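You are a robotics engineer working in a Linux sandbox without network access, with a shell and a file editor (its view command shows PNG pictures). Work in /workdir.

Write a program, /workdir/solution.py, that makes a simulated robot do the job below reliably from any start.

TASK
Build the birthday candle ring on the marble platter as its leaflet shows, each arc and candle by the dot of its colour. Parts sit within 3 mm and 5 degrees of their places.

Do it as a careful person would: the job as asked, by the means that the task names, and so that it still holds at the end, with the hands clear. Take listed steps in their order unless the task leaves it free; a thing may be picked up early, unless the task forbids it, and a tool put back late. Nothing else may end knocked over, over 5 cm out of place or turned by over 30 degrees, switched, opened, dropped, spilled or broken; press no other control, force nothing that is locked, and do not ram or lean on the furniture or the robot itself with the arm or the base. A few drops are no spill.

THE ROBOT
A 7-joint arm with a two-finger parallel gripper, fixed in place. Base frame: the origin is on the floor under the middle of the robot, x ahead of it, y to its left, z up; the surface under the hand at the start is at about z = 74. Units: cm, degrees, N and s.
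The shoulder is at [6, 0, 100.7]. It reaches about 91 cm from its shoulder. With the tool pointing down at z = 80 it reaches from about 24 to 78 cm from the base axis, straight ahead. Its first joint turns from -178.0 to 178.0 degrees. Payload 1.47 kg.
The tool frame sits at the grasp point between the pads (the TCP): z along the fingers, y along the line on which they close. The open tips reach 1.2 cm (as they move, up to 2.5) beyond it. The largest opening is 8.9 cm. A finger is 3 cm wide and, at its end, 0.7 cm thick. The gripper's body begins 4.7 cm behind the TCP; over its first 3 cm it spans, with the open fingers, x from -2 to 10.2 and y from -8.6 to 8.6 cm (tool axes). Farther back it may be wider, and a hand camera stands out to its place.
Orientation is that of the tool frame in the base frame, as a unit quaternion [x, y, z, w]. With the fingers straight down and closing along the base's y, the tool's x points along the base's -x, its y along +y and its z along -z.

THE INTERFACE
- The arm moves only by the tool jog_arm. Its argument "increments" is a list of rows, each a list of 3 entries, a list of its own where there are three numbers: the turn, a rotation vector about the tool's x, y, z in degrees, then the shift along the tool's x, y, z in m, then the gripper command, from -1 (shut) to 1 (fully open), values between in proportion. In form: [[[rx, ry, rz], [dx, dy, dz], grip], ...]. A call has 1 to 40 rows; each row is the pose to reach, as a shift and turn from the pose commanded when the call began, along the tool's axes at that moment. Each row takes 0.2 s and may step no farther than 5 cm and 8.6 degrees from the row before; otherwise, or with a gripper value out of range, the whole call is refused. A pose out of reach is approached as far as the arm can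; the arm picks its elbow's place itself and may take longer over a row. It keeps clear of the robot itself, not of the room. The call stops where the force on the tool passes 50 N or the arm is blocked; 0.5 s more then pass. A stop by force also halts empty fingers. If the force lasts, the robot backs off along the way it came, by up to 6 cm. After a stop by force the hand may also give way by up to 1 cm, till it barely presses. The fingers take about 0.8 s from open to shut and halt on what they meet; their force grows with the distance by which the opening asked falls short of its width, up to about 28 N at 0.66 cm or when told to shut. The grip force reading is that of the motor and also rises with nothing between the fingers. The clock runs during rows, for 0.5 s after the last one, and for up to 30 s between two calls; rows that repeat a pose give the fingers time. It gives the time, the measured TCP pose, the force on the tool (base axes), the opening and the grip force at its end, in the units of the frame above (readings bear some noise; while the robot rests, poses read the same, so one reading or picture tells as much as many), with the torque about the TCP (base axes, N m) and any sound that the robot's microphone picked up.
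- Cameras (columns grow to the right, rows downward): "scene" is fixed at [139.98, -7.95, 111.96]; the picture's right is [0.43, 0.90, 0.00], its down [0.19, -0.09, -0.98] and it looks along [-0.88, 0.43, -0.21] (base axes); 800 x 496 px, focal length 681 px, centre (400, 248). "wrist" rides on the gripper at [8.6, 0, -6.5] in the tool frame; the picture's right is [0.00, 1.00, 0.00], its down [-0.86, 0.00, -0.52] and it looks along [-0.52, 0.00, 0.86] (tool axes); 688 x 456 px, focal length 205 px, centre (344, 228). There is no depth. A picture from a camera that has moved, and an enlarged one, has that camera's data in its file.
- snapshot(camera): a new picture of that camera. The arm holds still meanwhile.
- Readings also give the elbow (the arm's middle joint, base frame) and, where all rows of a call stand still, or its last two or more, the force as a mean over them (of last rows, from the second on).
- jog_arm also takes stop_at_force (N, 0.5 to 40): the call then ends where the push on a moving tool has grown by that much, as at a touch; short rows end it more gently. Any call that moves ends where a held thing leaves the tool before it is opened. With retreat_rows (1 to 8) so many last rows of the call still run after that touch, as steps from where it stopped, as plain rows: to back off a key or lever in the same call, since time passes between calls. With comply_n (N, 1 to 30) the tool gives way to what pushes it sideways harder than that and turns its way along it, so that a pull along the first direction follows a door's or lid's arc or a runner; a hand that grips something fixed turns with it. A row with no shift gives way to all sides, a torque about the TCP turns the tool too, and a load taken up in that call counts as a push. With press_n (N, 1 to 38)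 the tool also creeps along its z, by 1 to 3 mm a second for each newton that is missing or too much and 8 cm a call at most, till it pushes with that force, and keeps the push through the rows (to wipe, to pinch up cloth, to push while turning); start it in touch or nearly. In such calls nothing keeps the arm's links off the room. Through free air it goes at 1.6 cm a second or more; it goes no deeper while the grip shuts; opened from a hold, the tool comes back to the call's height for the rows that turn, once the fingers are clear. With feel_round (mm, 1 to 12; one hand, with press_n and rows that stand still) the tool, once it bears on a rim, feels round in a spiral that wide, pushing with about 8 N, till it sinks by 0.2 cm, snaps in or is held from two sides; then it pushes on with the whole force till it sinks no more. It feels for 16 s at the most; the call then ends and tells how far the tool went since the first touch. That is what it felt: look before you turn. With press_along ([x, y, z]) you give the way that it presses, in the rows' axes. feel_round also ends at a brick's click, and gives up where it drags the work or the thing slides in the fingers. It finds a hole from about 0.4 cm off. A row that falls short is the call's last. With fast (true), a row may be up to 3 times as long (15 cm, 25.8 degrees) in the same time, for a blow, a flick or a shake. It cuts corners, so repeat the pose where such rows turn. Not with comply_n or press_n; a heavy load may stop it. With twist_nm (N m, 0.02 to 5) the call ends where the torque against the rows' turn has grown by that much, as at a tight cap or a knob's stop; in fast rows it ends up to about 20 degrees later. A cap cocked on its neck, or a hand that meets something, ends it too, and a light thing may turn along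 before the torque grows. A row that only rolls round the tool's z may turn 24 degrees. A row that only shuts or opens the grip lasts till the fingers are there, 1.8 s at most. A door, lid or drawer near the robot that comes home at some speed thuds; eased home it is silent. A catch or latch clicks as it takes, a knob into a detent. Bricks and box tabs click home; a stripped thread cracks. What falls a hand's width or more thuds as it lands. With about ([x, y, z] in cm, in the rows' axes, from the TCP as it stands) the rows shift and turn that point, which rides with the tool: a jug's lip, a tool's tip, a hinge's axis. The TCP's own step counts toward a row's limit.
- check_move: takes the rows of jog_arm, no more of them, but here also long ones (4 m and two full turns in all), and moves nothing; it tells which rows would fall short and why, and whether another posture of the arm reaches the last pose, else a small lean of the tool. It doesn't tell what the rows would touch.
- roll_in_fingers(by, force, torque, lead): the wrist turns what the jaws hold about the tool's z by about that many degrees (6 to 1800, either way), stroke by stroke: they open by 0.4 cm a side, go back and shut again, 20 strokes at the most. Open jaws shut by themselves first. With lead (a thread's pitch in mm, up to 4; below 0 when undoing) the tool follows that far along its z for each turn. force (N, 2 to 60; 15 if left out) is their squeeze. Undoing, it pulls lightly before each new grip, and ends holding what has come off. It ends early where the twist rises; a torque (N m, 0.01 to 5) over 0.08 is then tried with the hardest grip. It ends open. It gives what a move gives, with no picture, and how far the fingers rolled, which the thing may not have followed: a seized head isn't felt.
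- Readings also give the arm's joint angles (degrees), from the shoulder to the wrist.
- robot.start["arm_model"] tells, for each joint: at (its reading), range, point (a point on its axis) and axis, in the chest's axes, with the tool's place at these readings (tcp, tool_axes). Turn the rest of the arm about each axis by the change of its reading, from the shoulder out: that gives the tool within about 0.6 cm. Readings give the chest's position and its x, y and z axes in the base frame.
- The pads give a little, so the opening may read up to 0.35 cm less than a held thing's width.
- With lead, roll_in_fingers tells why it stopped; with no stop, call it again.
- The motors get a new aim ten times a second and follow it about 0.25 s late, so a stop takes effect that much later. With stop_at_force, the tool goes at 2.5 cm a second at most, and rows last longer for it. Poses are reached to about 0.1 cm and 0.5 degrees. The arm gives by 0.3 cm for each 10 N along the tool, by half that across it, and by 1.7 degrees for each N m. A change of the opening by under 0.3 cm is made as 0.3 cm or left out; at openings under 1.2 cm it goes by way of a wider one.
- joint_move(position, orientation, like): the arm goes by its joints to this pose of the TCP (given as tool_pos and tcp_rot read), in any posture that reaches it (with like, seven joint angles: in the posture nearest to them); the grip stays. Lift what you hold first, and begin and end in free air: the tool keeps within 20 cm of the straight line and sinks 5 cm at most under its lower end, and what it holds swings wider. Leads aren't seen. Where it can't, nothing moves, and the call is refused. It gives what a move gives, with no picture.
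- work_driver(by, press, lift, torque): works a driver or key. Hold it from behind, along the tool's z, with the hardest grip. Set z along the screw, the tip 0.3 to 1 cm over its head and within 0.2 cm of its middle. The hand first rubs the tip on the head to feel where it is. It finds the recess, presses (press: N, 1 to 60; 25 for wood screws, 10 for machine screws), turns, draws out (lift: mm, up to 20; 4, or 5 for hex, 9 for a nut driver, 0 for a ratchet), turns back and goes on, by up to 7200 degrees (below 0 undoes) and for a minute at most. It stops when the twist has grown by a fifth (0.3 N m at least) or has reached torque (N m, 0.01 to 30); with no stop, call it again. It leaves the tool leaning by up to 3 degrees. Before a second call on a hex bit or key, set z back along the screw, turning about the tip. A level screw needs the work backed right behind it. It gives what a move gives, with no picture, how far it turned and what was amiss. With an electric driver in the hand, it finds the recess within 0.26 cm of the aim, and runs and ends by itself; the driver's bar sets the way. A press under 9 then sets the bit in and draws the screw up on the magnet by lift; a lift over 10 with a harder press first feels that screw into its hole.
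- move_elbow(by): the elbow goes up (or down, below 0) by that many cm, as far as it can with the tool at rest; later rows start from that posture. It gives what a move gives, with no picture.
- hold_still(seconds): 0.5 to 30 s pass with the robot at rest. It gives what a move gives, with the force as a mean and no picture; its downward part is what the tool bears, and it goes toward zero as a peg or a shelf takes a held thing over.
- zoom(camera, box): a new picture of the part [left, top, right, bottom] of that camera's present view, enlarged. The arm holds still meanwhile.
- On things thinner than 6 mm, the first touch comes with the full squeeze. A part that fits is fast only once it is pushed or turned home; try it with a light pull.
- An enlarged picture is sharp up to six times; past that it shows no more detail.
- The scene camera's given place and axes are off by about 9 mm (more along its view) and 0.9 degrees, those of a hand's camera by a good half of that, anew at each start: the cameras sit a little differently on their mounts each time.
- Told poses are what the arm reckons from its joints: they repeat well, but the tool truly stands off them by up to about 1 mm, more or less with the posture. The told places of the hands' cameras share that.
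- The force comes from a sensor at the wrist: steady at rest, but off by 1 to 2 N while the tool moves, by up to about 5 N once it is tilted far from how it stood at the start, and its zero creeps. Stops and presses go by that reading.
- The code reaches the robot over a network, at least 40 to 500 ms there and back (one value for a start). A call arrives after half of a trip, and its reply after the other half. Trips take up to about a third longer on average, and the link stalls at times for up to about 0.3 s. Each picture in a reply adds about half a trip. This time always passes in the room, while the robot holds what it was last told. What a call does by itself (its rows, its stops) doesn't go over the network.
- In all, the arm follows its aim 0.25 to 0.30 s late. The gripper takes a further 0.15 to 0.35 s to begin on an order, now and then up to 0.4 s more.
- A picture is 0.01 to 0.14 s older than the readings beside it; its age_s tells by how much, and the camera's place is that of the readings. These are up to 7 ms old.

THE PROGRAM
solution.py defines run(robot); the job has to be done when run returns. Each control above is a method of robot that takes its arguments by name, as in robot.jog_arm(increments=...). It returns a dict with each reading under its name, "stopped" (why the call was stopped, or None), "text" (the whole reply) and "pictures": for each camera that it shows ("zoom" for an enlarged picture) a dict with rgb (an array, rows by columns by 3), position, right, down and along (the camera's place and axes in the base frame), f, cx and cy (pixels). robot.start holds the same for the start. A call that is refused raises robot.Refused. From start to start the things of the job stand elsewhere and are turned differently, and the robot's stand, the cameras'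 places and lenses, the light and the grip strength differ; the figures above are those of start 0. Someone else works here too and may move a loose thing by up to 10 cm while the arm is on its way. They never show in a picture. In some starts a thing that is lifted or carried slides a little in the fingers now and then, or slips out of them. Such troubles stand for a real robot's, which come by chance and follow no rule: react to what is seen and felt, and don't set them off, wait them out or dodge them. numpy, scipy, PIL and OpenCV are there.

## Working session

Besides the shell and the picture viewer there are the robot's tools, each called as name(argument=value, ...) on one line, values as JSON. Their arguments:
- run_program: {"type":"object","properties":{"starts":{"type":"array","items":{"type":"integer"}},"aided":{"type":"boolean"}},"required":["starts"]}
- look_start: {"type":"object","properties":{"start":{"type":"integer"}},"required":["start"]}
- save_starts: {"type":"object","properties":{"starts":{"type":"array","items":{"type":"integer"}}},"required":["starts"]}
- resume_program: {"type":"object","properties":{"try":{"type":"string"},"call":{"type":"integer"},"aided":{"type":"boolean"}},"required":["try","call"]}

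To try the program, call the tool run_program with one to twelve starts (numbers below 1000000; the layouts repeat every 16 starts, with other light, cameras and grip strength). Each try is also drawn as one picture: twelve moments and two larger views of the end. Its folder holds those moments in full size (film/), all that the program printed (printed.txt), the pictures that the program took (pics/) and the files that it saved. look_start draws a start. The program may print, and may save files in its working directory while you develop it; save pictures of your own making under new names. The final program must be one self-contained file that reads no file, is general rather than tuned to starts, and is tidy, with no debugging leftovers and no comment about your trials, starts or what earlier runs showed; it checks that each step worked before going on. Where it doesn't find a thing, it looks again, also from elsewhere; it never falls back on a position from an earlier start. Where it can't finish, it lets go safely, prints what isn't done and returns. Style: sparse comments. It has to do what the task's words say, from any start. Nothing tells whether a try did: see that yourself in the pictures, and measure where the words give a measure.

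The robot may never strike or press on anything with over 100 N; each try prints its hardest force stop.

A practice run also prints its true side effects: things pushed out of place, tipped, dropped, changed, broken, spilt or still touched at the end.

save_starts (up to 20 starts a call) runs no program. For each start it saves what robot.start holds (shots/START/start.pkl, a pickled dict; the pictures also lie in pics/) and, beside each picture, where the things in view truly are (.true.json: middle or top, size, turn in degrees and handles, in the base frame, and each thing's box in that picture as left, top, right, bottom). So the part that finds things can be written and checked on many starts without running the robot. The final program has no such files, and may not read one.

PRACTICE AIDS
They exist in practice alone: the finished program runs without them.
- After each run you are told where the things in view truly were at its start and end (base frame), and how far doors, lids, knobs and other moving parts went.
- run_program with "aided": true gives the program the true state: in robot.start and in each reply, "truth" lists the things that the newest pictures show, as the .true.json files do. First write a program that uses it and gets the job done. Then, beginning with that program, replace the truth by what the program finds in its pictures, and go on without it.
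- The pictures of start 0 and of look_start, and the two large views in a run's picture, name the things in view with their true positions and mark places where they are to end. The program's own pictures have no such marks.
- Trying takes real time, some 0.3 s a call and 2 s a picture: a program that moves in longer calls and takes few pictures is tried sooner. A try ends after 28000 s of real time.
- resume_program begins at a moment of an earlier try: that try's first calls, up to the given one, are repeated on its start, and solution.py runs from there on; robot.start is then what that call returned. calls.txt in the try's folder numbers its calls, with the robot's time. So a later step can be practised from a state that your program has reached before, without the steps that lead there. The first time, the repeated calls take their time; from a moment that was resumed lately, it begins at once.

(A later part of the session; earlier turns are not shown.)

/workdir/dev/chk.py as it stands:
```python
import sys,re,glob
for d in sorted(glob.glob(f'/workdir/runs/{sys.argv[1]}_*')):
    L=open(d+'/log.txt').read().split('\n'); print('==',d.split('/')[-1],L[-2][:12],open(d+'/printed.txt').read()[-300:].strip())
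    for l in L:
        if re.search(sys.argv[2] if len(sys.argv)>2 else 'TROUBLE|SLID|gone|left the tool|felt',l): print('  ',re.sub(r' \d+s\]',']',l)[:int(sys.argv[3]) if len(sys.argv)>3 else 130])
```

run_program(starts=[18,22,24,25,27,30])

```text
start 18: the program ran to its end; ended at 629 s after 400 calls; force stops 0; side effects: none; picture: runs/011_start18/film.png
truly, at the start (base frame, cm): round marble platter middle [29.5, 50.2, 75.7], turned 2.0 degrees; red wooden arc middle [4.0, 48.1, 75.0], turned 53.0 degrees; brass candle cup middle [48.8, 27.8, 75.4], turned 78.0 degrees; red candle middle [50.3, 38.3, 80.0], turned 0.0 degrees; yellow wooden arc middle [6.2, 32.3, 75.0], turned 45.0 degrees; brass candle cup middle [36.3, 35.3, 75.4], turned -39.0 degrees; yellow candle middle [50.3, 47.5, 80.0], turned 0.0 degrees; green wooden arc middle [5.8, 55.7, 75.0], turned 45.0 degrees; brass candle cup middle [44.5, 57.3, 75.4], turned -47.0 degrees; green candle middle [50.3, 33.7, 80.0], turned 0.0 degrees; blue wooden arc middle [6.5, 37.5, 75.0], turned 46.0 degrees; brass candle cup middle [37.8, 28.4, 75.4], turned -39.0 degrees; blue candle middle [50.3, 42.9, 80.0], turned 0.0 degrees; toadstool stem middle [52.6, 59.9, 76.9], turned 17.0 degrees; toadstool hat middle [23.2, 33.2, 75.2], turned -172.0 degrees; candle rack middle [47.5, 43.0, 75.0], turned 0.0 degrees
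truly, at the end (base frame, cm): round marble platter middle [29.5, 50.2, 75.7], turned 2.0 degrees; red wooden arc middle [33.7, 55.3, 77.0], turned 2.0 degrees; brass candle cup middle [35.2, 45.1, 78.0], turned 28.0 degrees; red candle middle [34.9, 56.0, 82.5], turned 12.0 degrees; yellow wooden arc middle [24.5, 54.4, 77.0], turned 92.0 degrees; brass candle cup middle [24.3, 44.7, 78.0], turned -15.0 degrees; yellow candle middle [24.0, 55.6, 82.5], turned 20.0 degrees; green wooden arc middle [25.5, 45.2, 77.0], turned -178.0 degrees; brass candle cup middle [34.9, 56.0, 78.0], turned -66.0 degrees; green candle middle [24.4, 44.7, 82.5], turned 25.0 degrees; blue wooden arc middle [34.6, 46.2, 77.0], turned -88.0 degrees; brass candle cup middle [24.0, 55.6, 78.0], turned -3.0 degrees; blue candle middle [35.3, 45.1, 82.5], turned 14.0 degrees; toadstool stem middle [29.5, 50.3, 79.0], turned 12.0 degrees; toadstool hat middle [29.5, 50.3, 82.3], turned -173.0 degrees; candle rack middle [47.5, 43.0, 75.0], turned 0.0 degrees

start 22: the program ran to its end; ended at 601 s after 442 calls; force stops 0; side effects: none; picture: runs/011_start22/film.png
truly, at the start (base frame, cm): round marble platter middle [39.5, -32.7, 75.7], turned -90.0 degrees; red wooden arc middle [45.6, -10.1, 75.0], turned -43.0 degrees; brass candle cup middle [41.7, -60.5, 75.4], turned 46.0 degrees; red candle middle [34.4, -54.5, 80.0], turned -85.0 degrees; yellow wooden arc middle [27.5, -9.4, 75.0], turned -52.0 degrees; brass candle cup middle [34.3, -60.5, 75.4], turned 38.0 degrees; yellow candle middle [43.6, -53.8, 80.0], turned -85.0 degrees; green wooden arc middle [52.1, -12.2, 75.0], turned -48.0 degrees; brass candle cup middle [22.9, -55.6, 75.4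], turned -116.0 degrees; green candle middle [29.9, -54.9, 80.0], turned -85.0 degrees; blue wooden arc middle [35.8, -9.4, 75.0], turned -31.0 degrees; brass candle cup middle [56.6, -39.6, 75.4], turned -129.0 degrees; blue candle middle [39.0, -54.2, 80.0], turned -85.0 degrees; toadstool stem middle [55.6, -46.2, 76.9], turned 52.0 degrees; toadstool hat middle [22.9, -37.4, 75.2], turned -69.0 degrees; candle rack middle [38.9, -51.4, 75.0], turned -85.0 degrees
truly, at the end (base frame, cm): round marble platter middle [39.5, -32.7, 75.7], turned -90.0 degrees; red wooden arc middle [44.4, -37.0, 77.0], turned -90.0 degrees; brass candle cup middle [45.0, -38.2, 78.0], turned 2.0 degrees; red candle middle [45.0, -38.3, 82.5], turned -94.0 degrees; yellow wooden arc middle [43.8, -27.8, 77.0], turned 0.0 degrees; brass candle cup middle [34.0, -38.2, 78.0], turned 53.0 degrees; yellow candle middle [45.0, -27.4, 82.5], turned -79.0 degrees; green wooden arc middle [34.5, -28.5, 77.0], turned 90.0 degrees; brass candle cup middle [34.0, -27.3, 78.0], turned -128.0 degrees; green candle middle [34.0, -27.3, 82.5], turned -66.0 degrees; blue wooden arc middle [35.2, -37.6, 77.0], turned -180.0 degrees; brass candle cup middle [45.0, -27.4, 78.0], turned -136.0 degrees; blue candle middle [34.1, -38.2, 82.5], turned -74.0 degrees; toadstool stem middle [39.5, -32.7, 79.0], turned 47.0 degrees; toadstool hat middle [39.5, -32.7, 82.3], turned -32.0 degrees; candle rack middle [38.9, -51.4, 75.0], turned -85.0 degrees

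start 24: the program ran to its end; ended at 628 s after 431 calls; force stops 0; side effects: none; picture: runs/011_start24/film.png
truly, at the start (base frame, cm): round marble platter middle [31.5, 48.3, 75.7], turned 3.0 degrees; red wooden arc middle [10.8, 47.9, 75.0], turned 45.0 degrees; brass candle cup middle [38.7, 30.6, 75.4], turned -38.0 degrees; red candle middle [55.3, 38.3, 80.0], turned 0.0 degrees; yellow wooden arc middle [10.6, 32.2, 75.0], turned 42.0 degrees; brass candle cup middle [60.3, 37.8, 75.4], turned -96.0 degrees; yellow candle middle [55.3, 47.5, 80.0], turned 0.0 degrees; green wooden arc middle [8.5, 55.7, 75.0], turned 50.0 degrees; brass candle cup middle [59.8, 26.9, 75.4], turned 32.0 degrees; green candle middle [55.3, 33.7, 80.0], turned 0.0 degrees; blue wooden arc middle [9.7, 38.5, 75.0], turned 39.0 degrees; brass candle cup middle [58.4, 59.7, 75.4], turned -23.0 degrees; blue candle middle [55.3, 42.9, 80.0], turned 0.0 degrees; toadstool stem middle [54.6, 66.8, 76.9], turned 32.0 degrees; toadstool hat middle [27.0, 31.1, 75.2], turned -17.0 degrees; candle rack middle [52.5, 43.0, 75.0], turned 0.0 degrees
truly, at the end (base frame, cm): round marble platter middle [31.5, 48.3, 75.7], turned 3.0 degrees; red wooden arc middle [35.5, 53.4, 77.0], turned 3.0 degrees; brass candle cup middle [25.8, 53.4, 78.0], turned -1.0 degrees; red candle middle [36.7, 54.0, 82.5], turned 11.0 degrees; yellow wooden arc middle [26.3, 52.2, 77.0], turned 93.0 degrees; brass candle cup middle [37.2, 43.2, 78.0], turned 152.0 degrees; yellow candle middle [25.8, 53.4, 82.5], turned 15.0 degrees; green wooden arc middle [27.5, 43.1, 77.0], turned -176.0 degrees; brass candle cup middle [26.4, 42.5, 78.0], turned -1.0 degrees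; green candle middle [26.4, 42.6, 82.5], turned 6.0 degrees; blue wooden arc middle [36.6, 44.3, 77.0], turned -87.0 degrees; brass candle cup middle [36.7, 54.0, 78.0], turned -33.0 degrees; blue candle middle [37.2, 43.2, 82.5], turned -2.0 degrees; toadstool stem middle [31.5, 48.3, 79.0], turned 40.0 degrees; toadstool hat middle [31.5, 48.2, 82.3], turned -20.0 degrees; candle rack middle [52.5, 43.0, 75.0], turned 0.0 degrees

start 25: the program ran to its end; ended at 767 s after 533 calls; force stops 0; side effects: none; picture: runs/011_start25/film.png
truly, at the start (base frame, cm): round marble platter middle [28.4, 52.9, 75.7], turned 7.0 degrees; red wooden arc middle [5.7, 53.3, 75.0], turned 42.0 degrees; brass candle cup middle [38.1, 36.7, 75.4], turned 53.0 degrees; red candle middle [50.3, 43.3, 80.0], turned 0.0 degrees; yellow wooden arc middle [6.5, 36.4, 75.0], turned 44.0 degrees; brass candle cup middle [51.0, 65.6, 75.4], turned 63.0 degrees; yellow candle middle [50.3, 52.5, 80.0], turned 0.0 degrees; green wooden arc middle [7.1, 60.2, 75.0], turned 17.0 degrees; brass candle cup middle [30.1, 34.7, 75.4], turned -53.0 degrees; green candle middle [50.3, 38.7, 80.0], turned 0.0 degrees; blue wooden arc middle [5.9, 43.3, 75.0], turned 45.0 degrees; brass candle cup middle [45.0, 66.3, 75.4], turned -132.0 degrees; blue candle middle [50.3, 47.9, 80.0], turned 0.0 degrees; toadstool stem middle [56.2, 49.9, 76.9], turned -85.0 degrees; toadstool hat middle [19.0, 34.5, 75.2], turned -162.0 degrees
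truly, at the end (base frame, cm): round marble platter middle [28.4, 52.9, 75.7], turned 7.0 degrees; red wooden arc middle [32.0, 58.3, 77.0], turned 7.0 degrees; brass candle cup middle [34.5, 48.3, 78.0], turned 57.0 degrees; red candle middle [33.2, 59.1, 82.5], turned 23.0 degrees; yellow wooden arc middle [23.0, 56.6, 77.0], turned 97.0 degrees; brass candle cup middle [33.2, 59.1, 78.0], turned 52.0 degrees; yellow candle middle [22.4, 57.8, 82.5], turned 22.0 degrees; green wooden arc middle [24.8, 47.5, 77.0], turned -173.0 degrees; brass candle cup middle [23.7, 46.9, 78.0], turned -42.0 degrees; green candle middle [23.8, 46.9, 82.5], turned 19.0 degrees; blue wooden arc middle [33.8, 49.3, 77.0], turned -83.0 degrees; brass candle cup middle [22.4, 57.7, 78.0], turned -98.0 degrees; blue candle middle [34.5, 48.3, 82.5], turned 11.0 degrees; toadstool stem middle [28.4, 52.9, 79.0], turned 174.0 degrees; toadstool hat middle [28.4, 53.0, 82.3], turned -158.0 degrees; candle rack middle [47.5, 48.0, 75.0], turned 0.0 degrees

start 27: the program ran to its end; ended at 512 s after 423 calls; force stops 0; side effects: none; picture: runs/011_start27/film.png
truly, at the start (base frame, cm): round marble platter middle [40.9, -19.2, 75.7], turned -88.0 degrees; red wooden arc middle [42.9, 5.2, 75.0], turned -46.0 degrees; brass candle cup middle [25.1, -23.7, 75.4], turned -62.0 degrees; red candle middle [33.3, -40.3, 80.0], turned -90.0 degrees; yellow wooden arc middle [27.1, 7.9, 75.0], turned -51.0 degrees; brass candle cup middle [35.4, -45.5, 75.4], turned -84.0 degrees; yellow candle middle [42.5, -40.3, 80.0], turned -90.0 degrees; green wooden arc middle [52.9, 2.4, 75.0], turned -33.0 degrees; brass candle cup middle [59.3, -40.3, 75.4],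 turned -23.0 degrees; green candle middle [28.7, -40.3, 80.0], turned -90.0 degrees; blue wooden arc middle [34.6, 5.3, 75.0], turned -53.0 degrees; brass candle cup middle [60.1, -14.5, 75.4], turned 82.0 degrees; blue candle middle [37.9, -40.3, 80.0], turned -90.0 degrees; toadstool stem middle [22.5, -33.9, 76.9], turned 164.0 degrees; toadstool hat middle [24.2, -11.4, 75.2], turned 23.0 degrees; candle rack middle [38.0, -37.5, 75.0], turned -90.0 degrees
truly, at the end (base frame, cm): round marble platter middle [40.9, -19.2, 75.7], turned -88.0 degrees; red wooden arc middle [46.0, -23.4, 77.0], turned -87.0 degrees; brass candle cup middle [35.3, -14.1, 78.0], turned -34.0 degrees; red candle middle [46.7, -24.6, 82.5], turned -80.0 degrees; yellow wooden arc middle [45.0, -14.2, 77.0], turned 2.0 degrees; brass candle cup middle [35.7, -24.9, 78.0], turned 160.0 degrees; yellow candle middle [46.3, -13.6, 82.5], turned -71.0 degrees; green wooden arc middle [35.9, -15.2, 77.0], turned 92.0 degrees; brass candle cup middle [46.6, -24.5, 78.0], turned -101.0 degrees; green candle middle [35.4, -14.1, 82.5], turned -63.0 degrees; blue wooden arc middle [36.8, -24.4, 77.0], turned -178.0 degrees; brass candle cup middle [46.2, -13.6, 78.0], turned 120.0 degrees; blue candle middle [35.7, -25.0, 82.5], turned -71.0 degrees; toadstool stem middle [41.0, -19.2, 79.0], turned 148.0 degrees; toadstool hat middle [41.0, -19.3, 82.3], turned 21.0 degrees; candle rack middle [38.0, -37.5, 75.0], turned -90.0 degrees

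start 30: the program ran to its end; ended at 711 s after 477 calls; force stops 0; side effects: none; picture: runs/011_start30/film.png
truly, at the start (base frame, cm): round marble platter middle [28.2, 49.5, 75.7], turned -10.0 degrees; red wooden arc middle [5.9, 47.8, 75.0], turned 33.0 degrees; brass candle cup middle [16.3, 28.4, 75.4], turned -17.0 degrees; red candle middle [50.3, 38.3, 80.0], turned 0.0 degrees; yellow wooden arc middle [4.8, 32.2, 75.0], turned 41.0 degrees; brass candle cup middle [51.1, 59.0, 75.4], turned 17.0 degrees; yellow candle middle [50.3, 47.5, 80.0], turned 0.0 degrees; green wooden arc middle [3.2, 56.2, 75.0], turned 25.0 degrees; brass candle cup middle [45.1, 25.8, 75.4], turned 80.0 degrees; green candle middle [50.3, 33.7, 80.0], turned 0.0 degrees; blue wooden arc middle [4.9, 38.3, 75.0], turned 41.0 degrees; brass candle cup middle [24.6, 33.1, 75.4], turned 169.0 degrees; blue candle middle [50.3, 42.9, 80.0], turned 0.0 degrees; toadstool stem middle [56.4, 35.6, 76.9], turned -82.0 degrees; toadstool hat middle [33.3, 29.1, 75.2], turned 153.0 degrees
truly, at the end (base frame, cm): round marble platter middle [28.2, 49.2, 75.7], turned -11.0 degrees; red wooden arc middle [33.3, 53.2, 77.0], turned -11.0 degrees; brass candle cup middle [24.0, 55.7, 78.0], turned -6.0 degrees; red candle middle [34.6, 53.6, 82.5], turned 6.0 degrees; yellow wooden arc middle [24.3, 54.3, 77.0], turned 79.0 degrees; brass candle cup middle [34.6, 53.6, 78.0], turned 13.0 degrees; yellow candle middle [24.0, 55.7, 82.5], turned 14.0 degrees; green wooden arc middle [23.1, 45.2, 77.0], turned 169.0 degrees; brass candle cup middle [32.6, 42.9, 78.0], turned 95.0 degrees; green candle middle [21.9, 45.0, 82.5], turned 18.0 degrees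; blue wooden arc middle [32.2, 44.1, 77.0], turned -101.0 degrees; brass candle cup middle [21.9, 45.0, 78.0], turned 172.0 degrees; blue candle middle [32.6, 42.9, 82.5], turned 23.0 degrees; toadstool stem middle [28.3, 49.2, 79.0], turned 162.0 degrees; toadstool hat middle [28.3, 49.2, 82.3], turned 172.0 degrees; candle rack middle [47.5, 43.0, 75.0], turned 0.0 degrees
```

```bash
cd /workdir; cp -r src /tmp/src_011; python3 dev/chk.py 011 'TROUBLE|SLID|gone|felt|refused|check ' 118 | head -70
```

```text
== 011_start18 [400 46s] sw 
   [243] hold 1.60 0 0.96 1.09 [-0.01,-0.0,-0.02]r[-0.0,0.7,-0.0] SLID
   [289] hold 1.16 0 1.00 1.12 [0.06,-0.01,-0.1]r[-0.0,-0.5,-0.0] SLID
   [312] hold 1.16 0 0.97 1.17 [0.11,-0.01,-0.14]r[-0.1,-0.5,0.0] SLID
   [358] hold 1.16 0 0.96 1.12 [0.06,0.0,-0.05]r[-0.2,-0.2,-0.1] SLID
== 011_start22 [442 65s] sw 
   [53] TROUBLE [('arc', 'yellow')] the part is not where it was seen
   [100] hold 4.35 0 0.98 1.14 [0.01,-0.02,-0.11]r[-0.2,-0.1,-0.1] SLID
   [125] felt [-0.04,0.08,-0.07] [-1.69,1.78,5.92]
   [147] hold 4.35 0 1.11 1.32 [-0.0,-0.04,0.07]r[-0.1,-0.1,-0.0] SLID
   [150] felt [-0.0,0.16,-0.12] [-0.54,1.98,6.67]
   [174] felt [-0.11,0.08,-0.12] [-1.41,1.54,5.08]
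   [331] hold 1.15 0 0.96 1.20 [0.08,-0.02,-0.11]r[0.0,-0.8,-0.0] SLID
   [354] hold 1.15 0 0.78 1.18 [0.01,-0.01,-0.09]r[-0.0,-0.8,0.1] SLID
   [377] hold 1.20 0 0.90 1.14 [0.07,-0.0,-0.08]r[0.0,-1.1,-0.1] SLID
   [400] hold 1.15 0 0.92 1.24 [0.02,0.01,-0.04]r[-0.2,-0.5,-0.0] SLID
== 011_start24 [431 84s] sw 
   [108] hold 4.37 0 1.09 1.29 [0.01,-0.0,-0.07]r[-0.2,0.4,0.2] SLID
   [133] felt [-0.09,-0.2,-0.09] [0.72,-0.11,6.8]
   [135] TROUBLE [('arc', 'green')] the hand did not come clear
   [320] hold 1.17 0 0.71 1.11 [0.03,-0.03,-0.06]r[-0.1,-1.3,-0.2] SLID
   [343] hold 1.17 0 0.69 1.09 [0.0,-0.0,-0.08]r[0.1,-0.8,0.0] SLID
   [366] hold 1.17 0 0.95 1.09 [0.09,-0.01,-0.03]r[-0.0,-0.4,0.0] SLID
   [389] hold 1.20 0 0.91 1.15 [0.07,0.02,-0.04]r[-0.3,-0.8,-0.1] SLID
== 011_start25 [533 86s] sw 
   [82] TROUBLE [('arc', 'red')] stopped in row 6: the held thing left the tool; the commanded pose is now the measured o
   [94] swing refused [104.0, -30.6, 2.1, 158.9, 1.6, 23.8, -1.0] it found no way there; nothing moved
   [148] TROUBLE [('arc', 'blue')] stopped in row 8: the held thing left the tool; the commanded pose is now the measured
   [160] swing refused [104.4, -30.6, 1.8, 159.0, 1.5, 23.7, -1.3] it found no way there; nothing moved
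   [218] hold 4.11 0 0.22 1.22 [0.19,-0.09,0.63]r[0.2,-7.3,-7.4] SLID
   [263] hold 4.93 0 1.01 1.14 [0.05,0.01,-0.05]r[0.1,-0.1,0.0] SLID
   [305] TROUBLE [('cup', 'yellow')] stopped in row 7: the held thing left the tool; the commanded pose is now the measur
   [317] swing refused [104.6, -30.7, 1.4, 159.0, 1.7, 23.9, -1.3] it found no way there; nothing moved
   [445] hold 1.17 0 0.89 1.17 [-0.01,-0.0,-0.09]r[-0.1,-0.3,-0.0] SLID
   [491] hold 1.17 0 0.94 1.18 [0.05,0.01,-0.07]r[-0.2,-0.4,-0.0] SLID
== 011_start27 [423 49s] sw 
   [18] TROUBLE [] the platter is not to be seen
   [242] hold 1.56 0 0.94 1.07 [-0.05,-0.0,0.07]r[0.0,-0.2,-0.0] SLID
   [312] hold 1.16 0 0.88 1.17 [0.04,-0.01,-0.08]r[0.0,-1.0,0.0] SLID
   [358] hold 1.16 0 0.90 1.19 [0.16,-0.02,-0.09]r[-0.1,-1.0,0.0] SLID
   [381] hold 1.16 0 0.67 1.19 [0.05,-0.01,-0.08]r[-0.1,0.9,0.0] SLID
== 011_start30 [477 71s] sw 
   [79] TROUBLE [('arc', 'red')] the fingers met something on their way down
   [90] swing refused [103.4, -30.7, 1.7, 159.0, 1.8, 23.8, -1.3] it found no way there; nothing moved
   [128] felt [0.04,-0.37,-0.03] [-0.34,-0.31,6.07]
   [134] TROUBLE [('arc', 'red')] the part does not sit as it should
   [186] felt [-0.2,0.08,-0.04] [-0.61,-0.69,6.11]
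   [252] hold 4.84 0 0.93 1.13 [0.07,0.0,-0.05]r[-0.0,-1.0,0.0] SLID
   [366] hold 1.16 0 0.70 1.10 [-0.01,0.01,-0.12]r[-0.1,-1.1,-0.1] SLID
   [389] hold 1.16 0 0.90 1.12 [0.04,0.01,-0.09]r[0.0,-0.6,-0.0] SLID
   [412] hold 1.16 0 1.05 1.22 [0.11,0.01,-0.07]r[0.0,-1.0,0.0] SLID
   [435] hold 1.16 0 1.06 1.20 [0.06,0.0,-0.08]r[-0.1,-0.1,0.0] SLID
```

```bash
cd /workdir && ls && wc -l src/*.py && cat build.sh && cat src/a_base.py src/b_arm.py
```

```text
build.sh
dev
mont.py
pics
runs
shots
solution.py
src
start0
v
  139 src/a_base.py
   90 src/b_arm.py
  161 src/c_shapes.py
  317 src/d_vision.py
  231 src/e_search.py
  195 src/f_plan.py
  479 src/g_job.py
 1612 total
#!/bin/sh
# ./build.sh: with logging; ./build.sh final: without; ./build.sh drops '{"cup":4}': lets parts fall, for practice
cd /workdir; cat src/*.py dev/z_dev.py > dev/sol.py
if [ "$1" = final ]; then cat src/*.py | grep -vE '^\s*(log|keep)\(' > solution.py
elif [ "$1" = drops ]; then sed "s/DROPS = {}/DROPS = $2/" dev/sol.py > solution.py
else cp dev/sol.py solution.py; fi
"""Builds the birthday candle ring. Lengths are in cm, angles in degrees, poses are 4x4 matrices."""
import collections
import contextlib
import functools
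import itertools

import cv2
import numpy as np
from scipy import ndimage
from scipy.optimize import least_squares
from scipy.spatial.transform import Rotation

X, Y, Z = np.eye(3)
NOMINAL_TABLE = 74.0
SHOULDER = np.array([6.0, 0.0, 100.7])
FULL_GAP = 8.9
COLOURS = ("yellow", "red", "blue", "green")


class Trouble(Exception):
    """A step that did not work."""


def first(pair):
    return pair[0]


# ---------------------------------------------------------------- geometry

def frame(position=(0, 0, 0), rotation=None):
    pose = np.eye(4)
    pose[:3, 3] = position
    if rotation is not None:
        pose[:3, :3] = rotation
    return pose


def turn(vector):
    return Rotation.from_rotvec(vector, degrees=True).as_matrix()


def turn_vector(pose):
    return Rotation.from_matrix(pose[:3, :3]).as_rotvec(degrees=True)


def inverse(pose):
    return frame(-pose[:3, :3].T @ pose[:3, 3], pose[:3, :3].T)


def apply(pose, points):
    return np.asarray(points) @ pose[:3, :3].T + pose[:3, 3]


def shifted(pose, shift):
    return frame(pose[:3, 3] + shift, pose[:3, :3])


def norm(vectors):
    return np.linalg.norm(vectors, axis=-1)


def unit(vectors):
    return vectors / np.maximum(norm(vectors), 1e-9)[..., None]


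def polar(angle, radius=1.0, z=0.0):
    angle = np.radians(angle)
    return np.stack(np.broadcast_arrays(radius * np.cos(angle), radius * np.sin(angle), z), -1)


def bearing(vector):
    return np.degrees(np.arctan2(vector[1], vector[0]))


def wrap(angle):
    return (angle + 180) % 360 - 180


def angle_between(a, b):
    return np.degrees(np.arctan2(norm(np.cross(a, b)), np.dot(a, b)))


def swing(a, b):
    """The shortest turn, as a vector, that takes direction a to direction b."""
    axis = np.cross(a, b)
    return unit(axis if norm(axis) > 1e-9 else Y) * angle_between(a, b)


def lattice(*axes):
    return np.stack(np.meshgrid(*axes, indexing="ij"), -1).reshape(-1, len(axes))


def spread(reach, step):
    count = int(round(reach / step))
    return np.arange(-count, count + 1) * step


def azimuth(point):
    return bearing(point - SHOULDER)


def pointing_down(heading, lean=0.0):
    """Tool axes with the camera's side towards the heading, leaned about the closing line."""
    return turn(Z * heading) @ np.diag([1.0, -1.0, -1.0]) @ turn(Y * lean)


def tilt_and_twist(pose):
    """Splits a tool pose into its tilt and the wrist's twist from facing away from the robot."""
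    tilt = swing(-Z, pose[:3, 2])
    return tilt, wrap(bearing(turn(-tilt) @ pose[:3, 0]) - azimuth(pose[:3, 3]))


def blend(a, b, share):
    rotation = a[:3, :3] @ turn(share * turn_vector(inverse(a) @ b))
    return frame(a[:3, 3] + share * (b[:3, 3] - a[:3, 3]), rotation)


def straight(a, b, step):
    change = inverse(a) @ b
    count = int(max(norm(change[:3, 3]) / step, norm(turn_vector(change)) / 7.6)) + 1
    return [blend(a, b, (i + 1) / count) for i in range(count)]


def sweep(a, b, step=3.0):
    """Poses from a to b that twist the wrist the way round which its joint allows."""
    (tilt_a, twist_a), (tilt_b, twist_b) = tilt_and_twist(a), tilt_and_twist(b)
    start, end = twist_a + azimuth(a[:3, 3]), twist_b + azimuth(b[:3, 3])
    shift = b[:3, 3] - a[:3, 3]
    count = int(max(norm(shift) / step, (abs(end - start) + norm(tilt_b - tilt_a)) / 7.5)) + 1
    return [frame(a[:3, 3] + s * shift,
                  turn(tilt_a + s * (tilt_b - tilt_a)) @ pointing_down(start + s * (end - start)))
            for s in np.arange(1, count + 1) / count]


def tip_reach(gap):
    """How far the fingertips stand beyond the TCP; they ride on links of 5.5 cm."""
    return np.sqrt(5.5 ** 2 - (gap / 2 - 0.894) ** 2) - 3.0


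# ---------------------------------------------------------------- the arm

UPPER_ARM, FOREARM = 29.77, 35.12


def wrist(pose):
    outward = turn(swing(-Z, pose[:3, 2])) @ polar(azimuth(pose[:3, 3]))
    return pose[:3, 3] - 24.7 * pose[:3, 2] - 7.6 * outward


def plain_posture(pose):
    """Joint angles that keep the whole arm in the upright plane through the shoulder and the tool."""
    heading, line = azimuth(pose[:3, 3]), wrist(pose) - SHOULDER
    rise, fall = (np.degrees(np.arccos(np.clip((a * a + line @ line - b * b) / (2 * a * norm(line)), -1, 1)))
                  for a, b in ((UPPER_ARM, FOREARM), (FOREARM, UPPER_ARM)))
    upper, fore = angle_between(Z, line) - rise - 10.2, angle_between(Z, line) + fall + 12.7
    hand = 90 + angle_between(polar(heading), pose[:3, 2])
    return [float(angle) for angle in (heading, upper, 0, fore - upper, 0, hand - fore, -tilt_and_twist(pose)[1])]


class Arm:
    """Moves the tool through poses given in the base frame."""

    def __init__(self, robot):
        self.robot = robot
        self.opening = FULL_GAP
        self._read(robot.start)
        self.aim = self.pose

    def _read(self, reply):
        self.reply = reply
        self.pose = frame(reply["tool_pos"], Rotation.from_quat(reply["tcp_rot"]).as_matrix())
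        self.gap = reply["finger_gap"]
        self.force = np.array(reply.get("mean force", reply["contact_force"]))

    def _rows(self, poses):
        grip = float(np.clip(2 * self.opening / FULL_GAP - 1, -1, 1))
        rows, vector = [], np.zeros(3)
        for step in inverse(self.aim) @ np.array(poses):
            short_way = turn_vector(step)
            long_way = short_way - 360 * unit(short_way)
            vector = long_way if norm(long_way - vector) < norm(short_way - vector) else short_way
            rows.append([vector.tolist(), (step[:3, 3] / 100).tolist(), grip])
        return rows

    def follow(self, poses, **options):
        """Goes through the poses and tells whether it got to the last one."""
        size = 40 if all(norm(turn_vector(inverse(self.aim) @ pose)) < 80 for pose in poses) else 22
        for index in range(0, len(poses), size):
            batch = poses[index:index + size]
            self._read(self.robot.jog_arm(increments=self._rows(batch), **options))
            miss = inverse(batch[-1]) @ self.pose
            if self.reply["stopped"] or norm(miss[:3, 3]) > 0.8 or norm(turn_vector(miss)) > 3:
                self.aim = self.pose
                return False
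            # Rows count from the commanded pose, which is not told: readings in free air keep it true.
            moved_freely = norm(self.force) < 2 and norm(batch[-1][:3, 3] - self.aim[:3, 3]) > 1
            self.aim = blend(batch[-1], self.pose, 0.4 if moved_freely else 0.0)
        return True

    def line(self, pose, step=2.0, **options):
        return self.follow(straight(self.aim, pose, step), **options)

    def grip(self, opening):
        self.opening = opening
        self.follow([self.aim] * 3)

    def can_follow(self, poses):
        picks = np.unique(np.linspace(0, len(poses) - 1, 40).round().astype(int))
        try:
            reply = self.robot.check_move(increments=self._rows([poses[i] for i in picks]))
        except self.robot.Refused:
            return False
        log("check", reply["text"][:300]) if str(reply.get("would fall short", "")).startswith("row") else None
        return not str(reply.get("would fall short", "")).startswith("row")

    def swing_to(self, pose):
        """Goes by the joints, which also undoes any drift of the elbow; only for moves high in the air."""
        orientation = Rotation.from_matrix(pose[:3, :3]).as_quat().tolist()
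        try:
            self._read(self.robot.joint_move(position=pose[:3, 3].tolist(), orientation=orientation,
                                             like=plain_posture(pose)))
        except self.robot.Refused as refusal:
            log("swing refused", self.reply["joint angles"], refusal)
            return False
        log("swung", np.round(self.reply["joint angles"]).astype(int), np.round(plain_posture(pose)).astype(int), inverse(pose) @ self.pose)
        self.aim = self.pose
        return not self.reply["stopped"]
```

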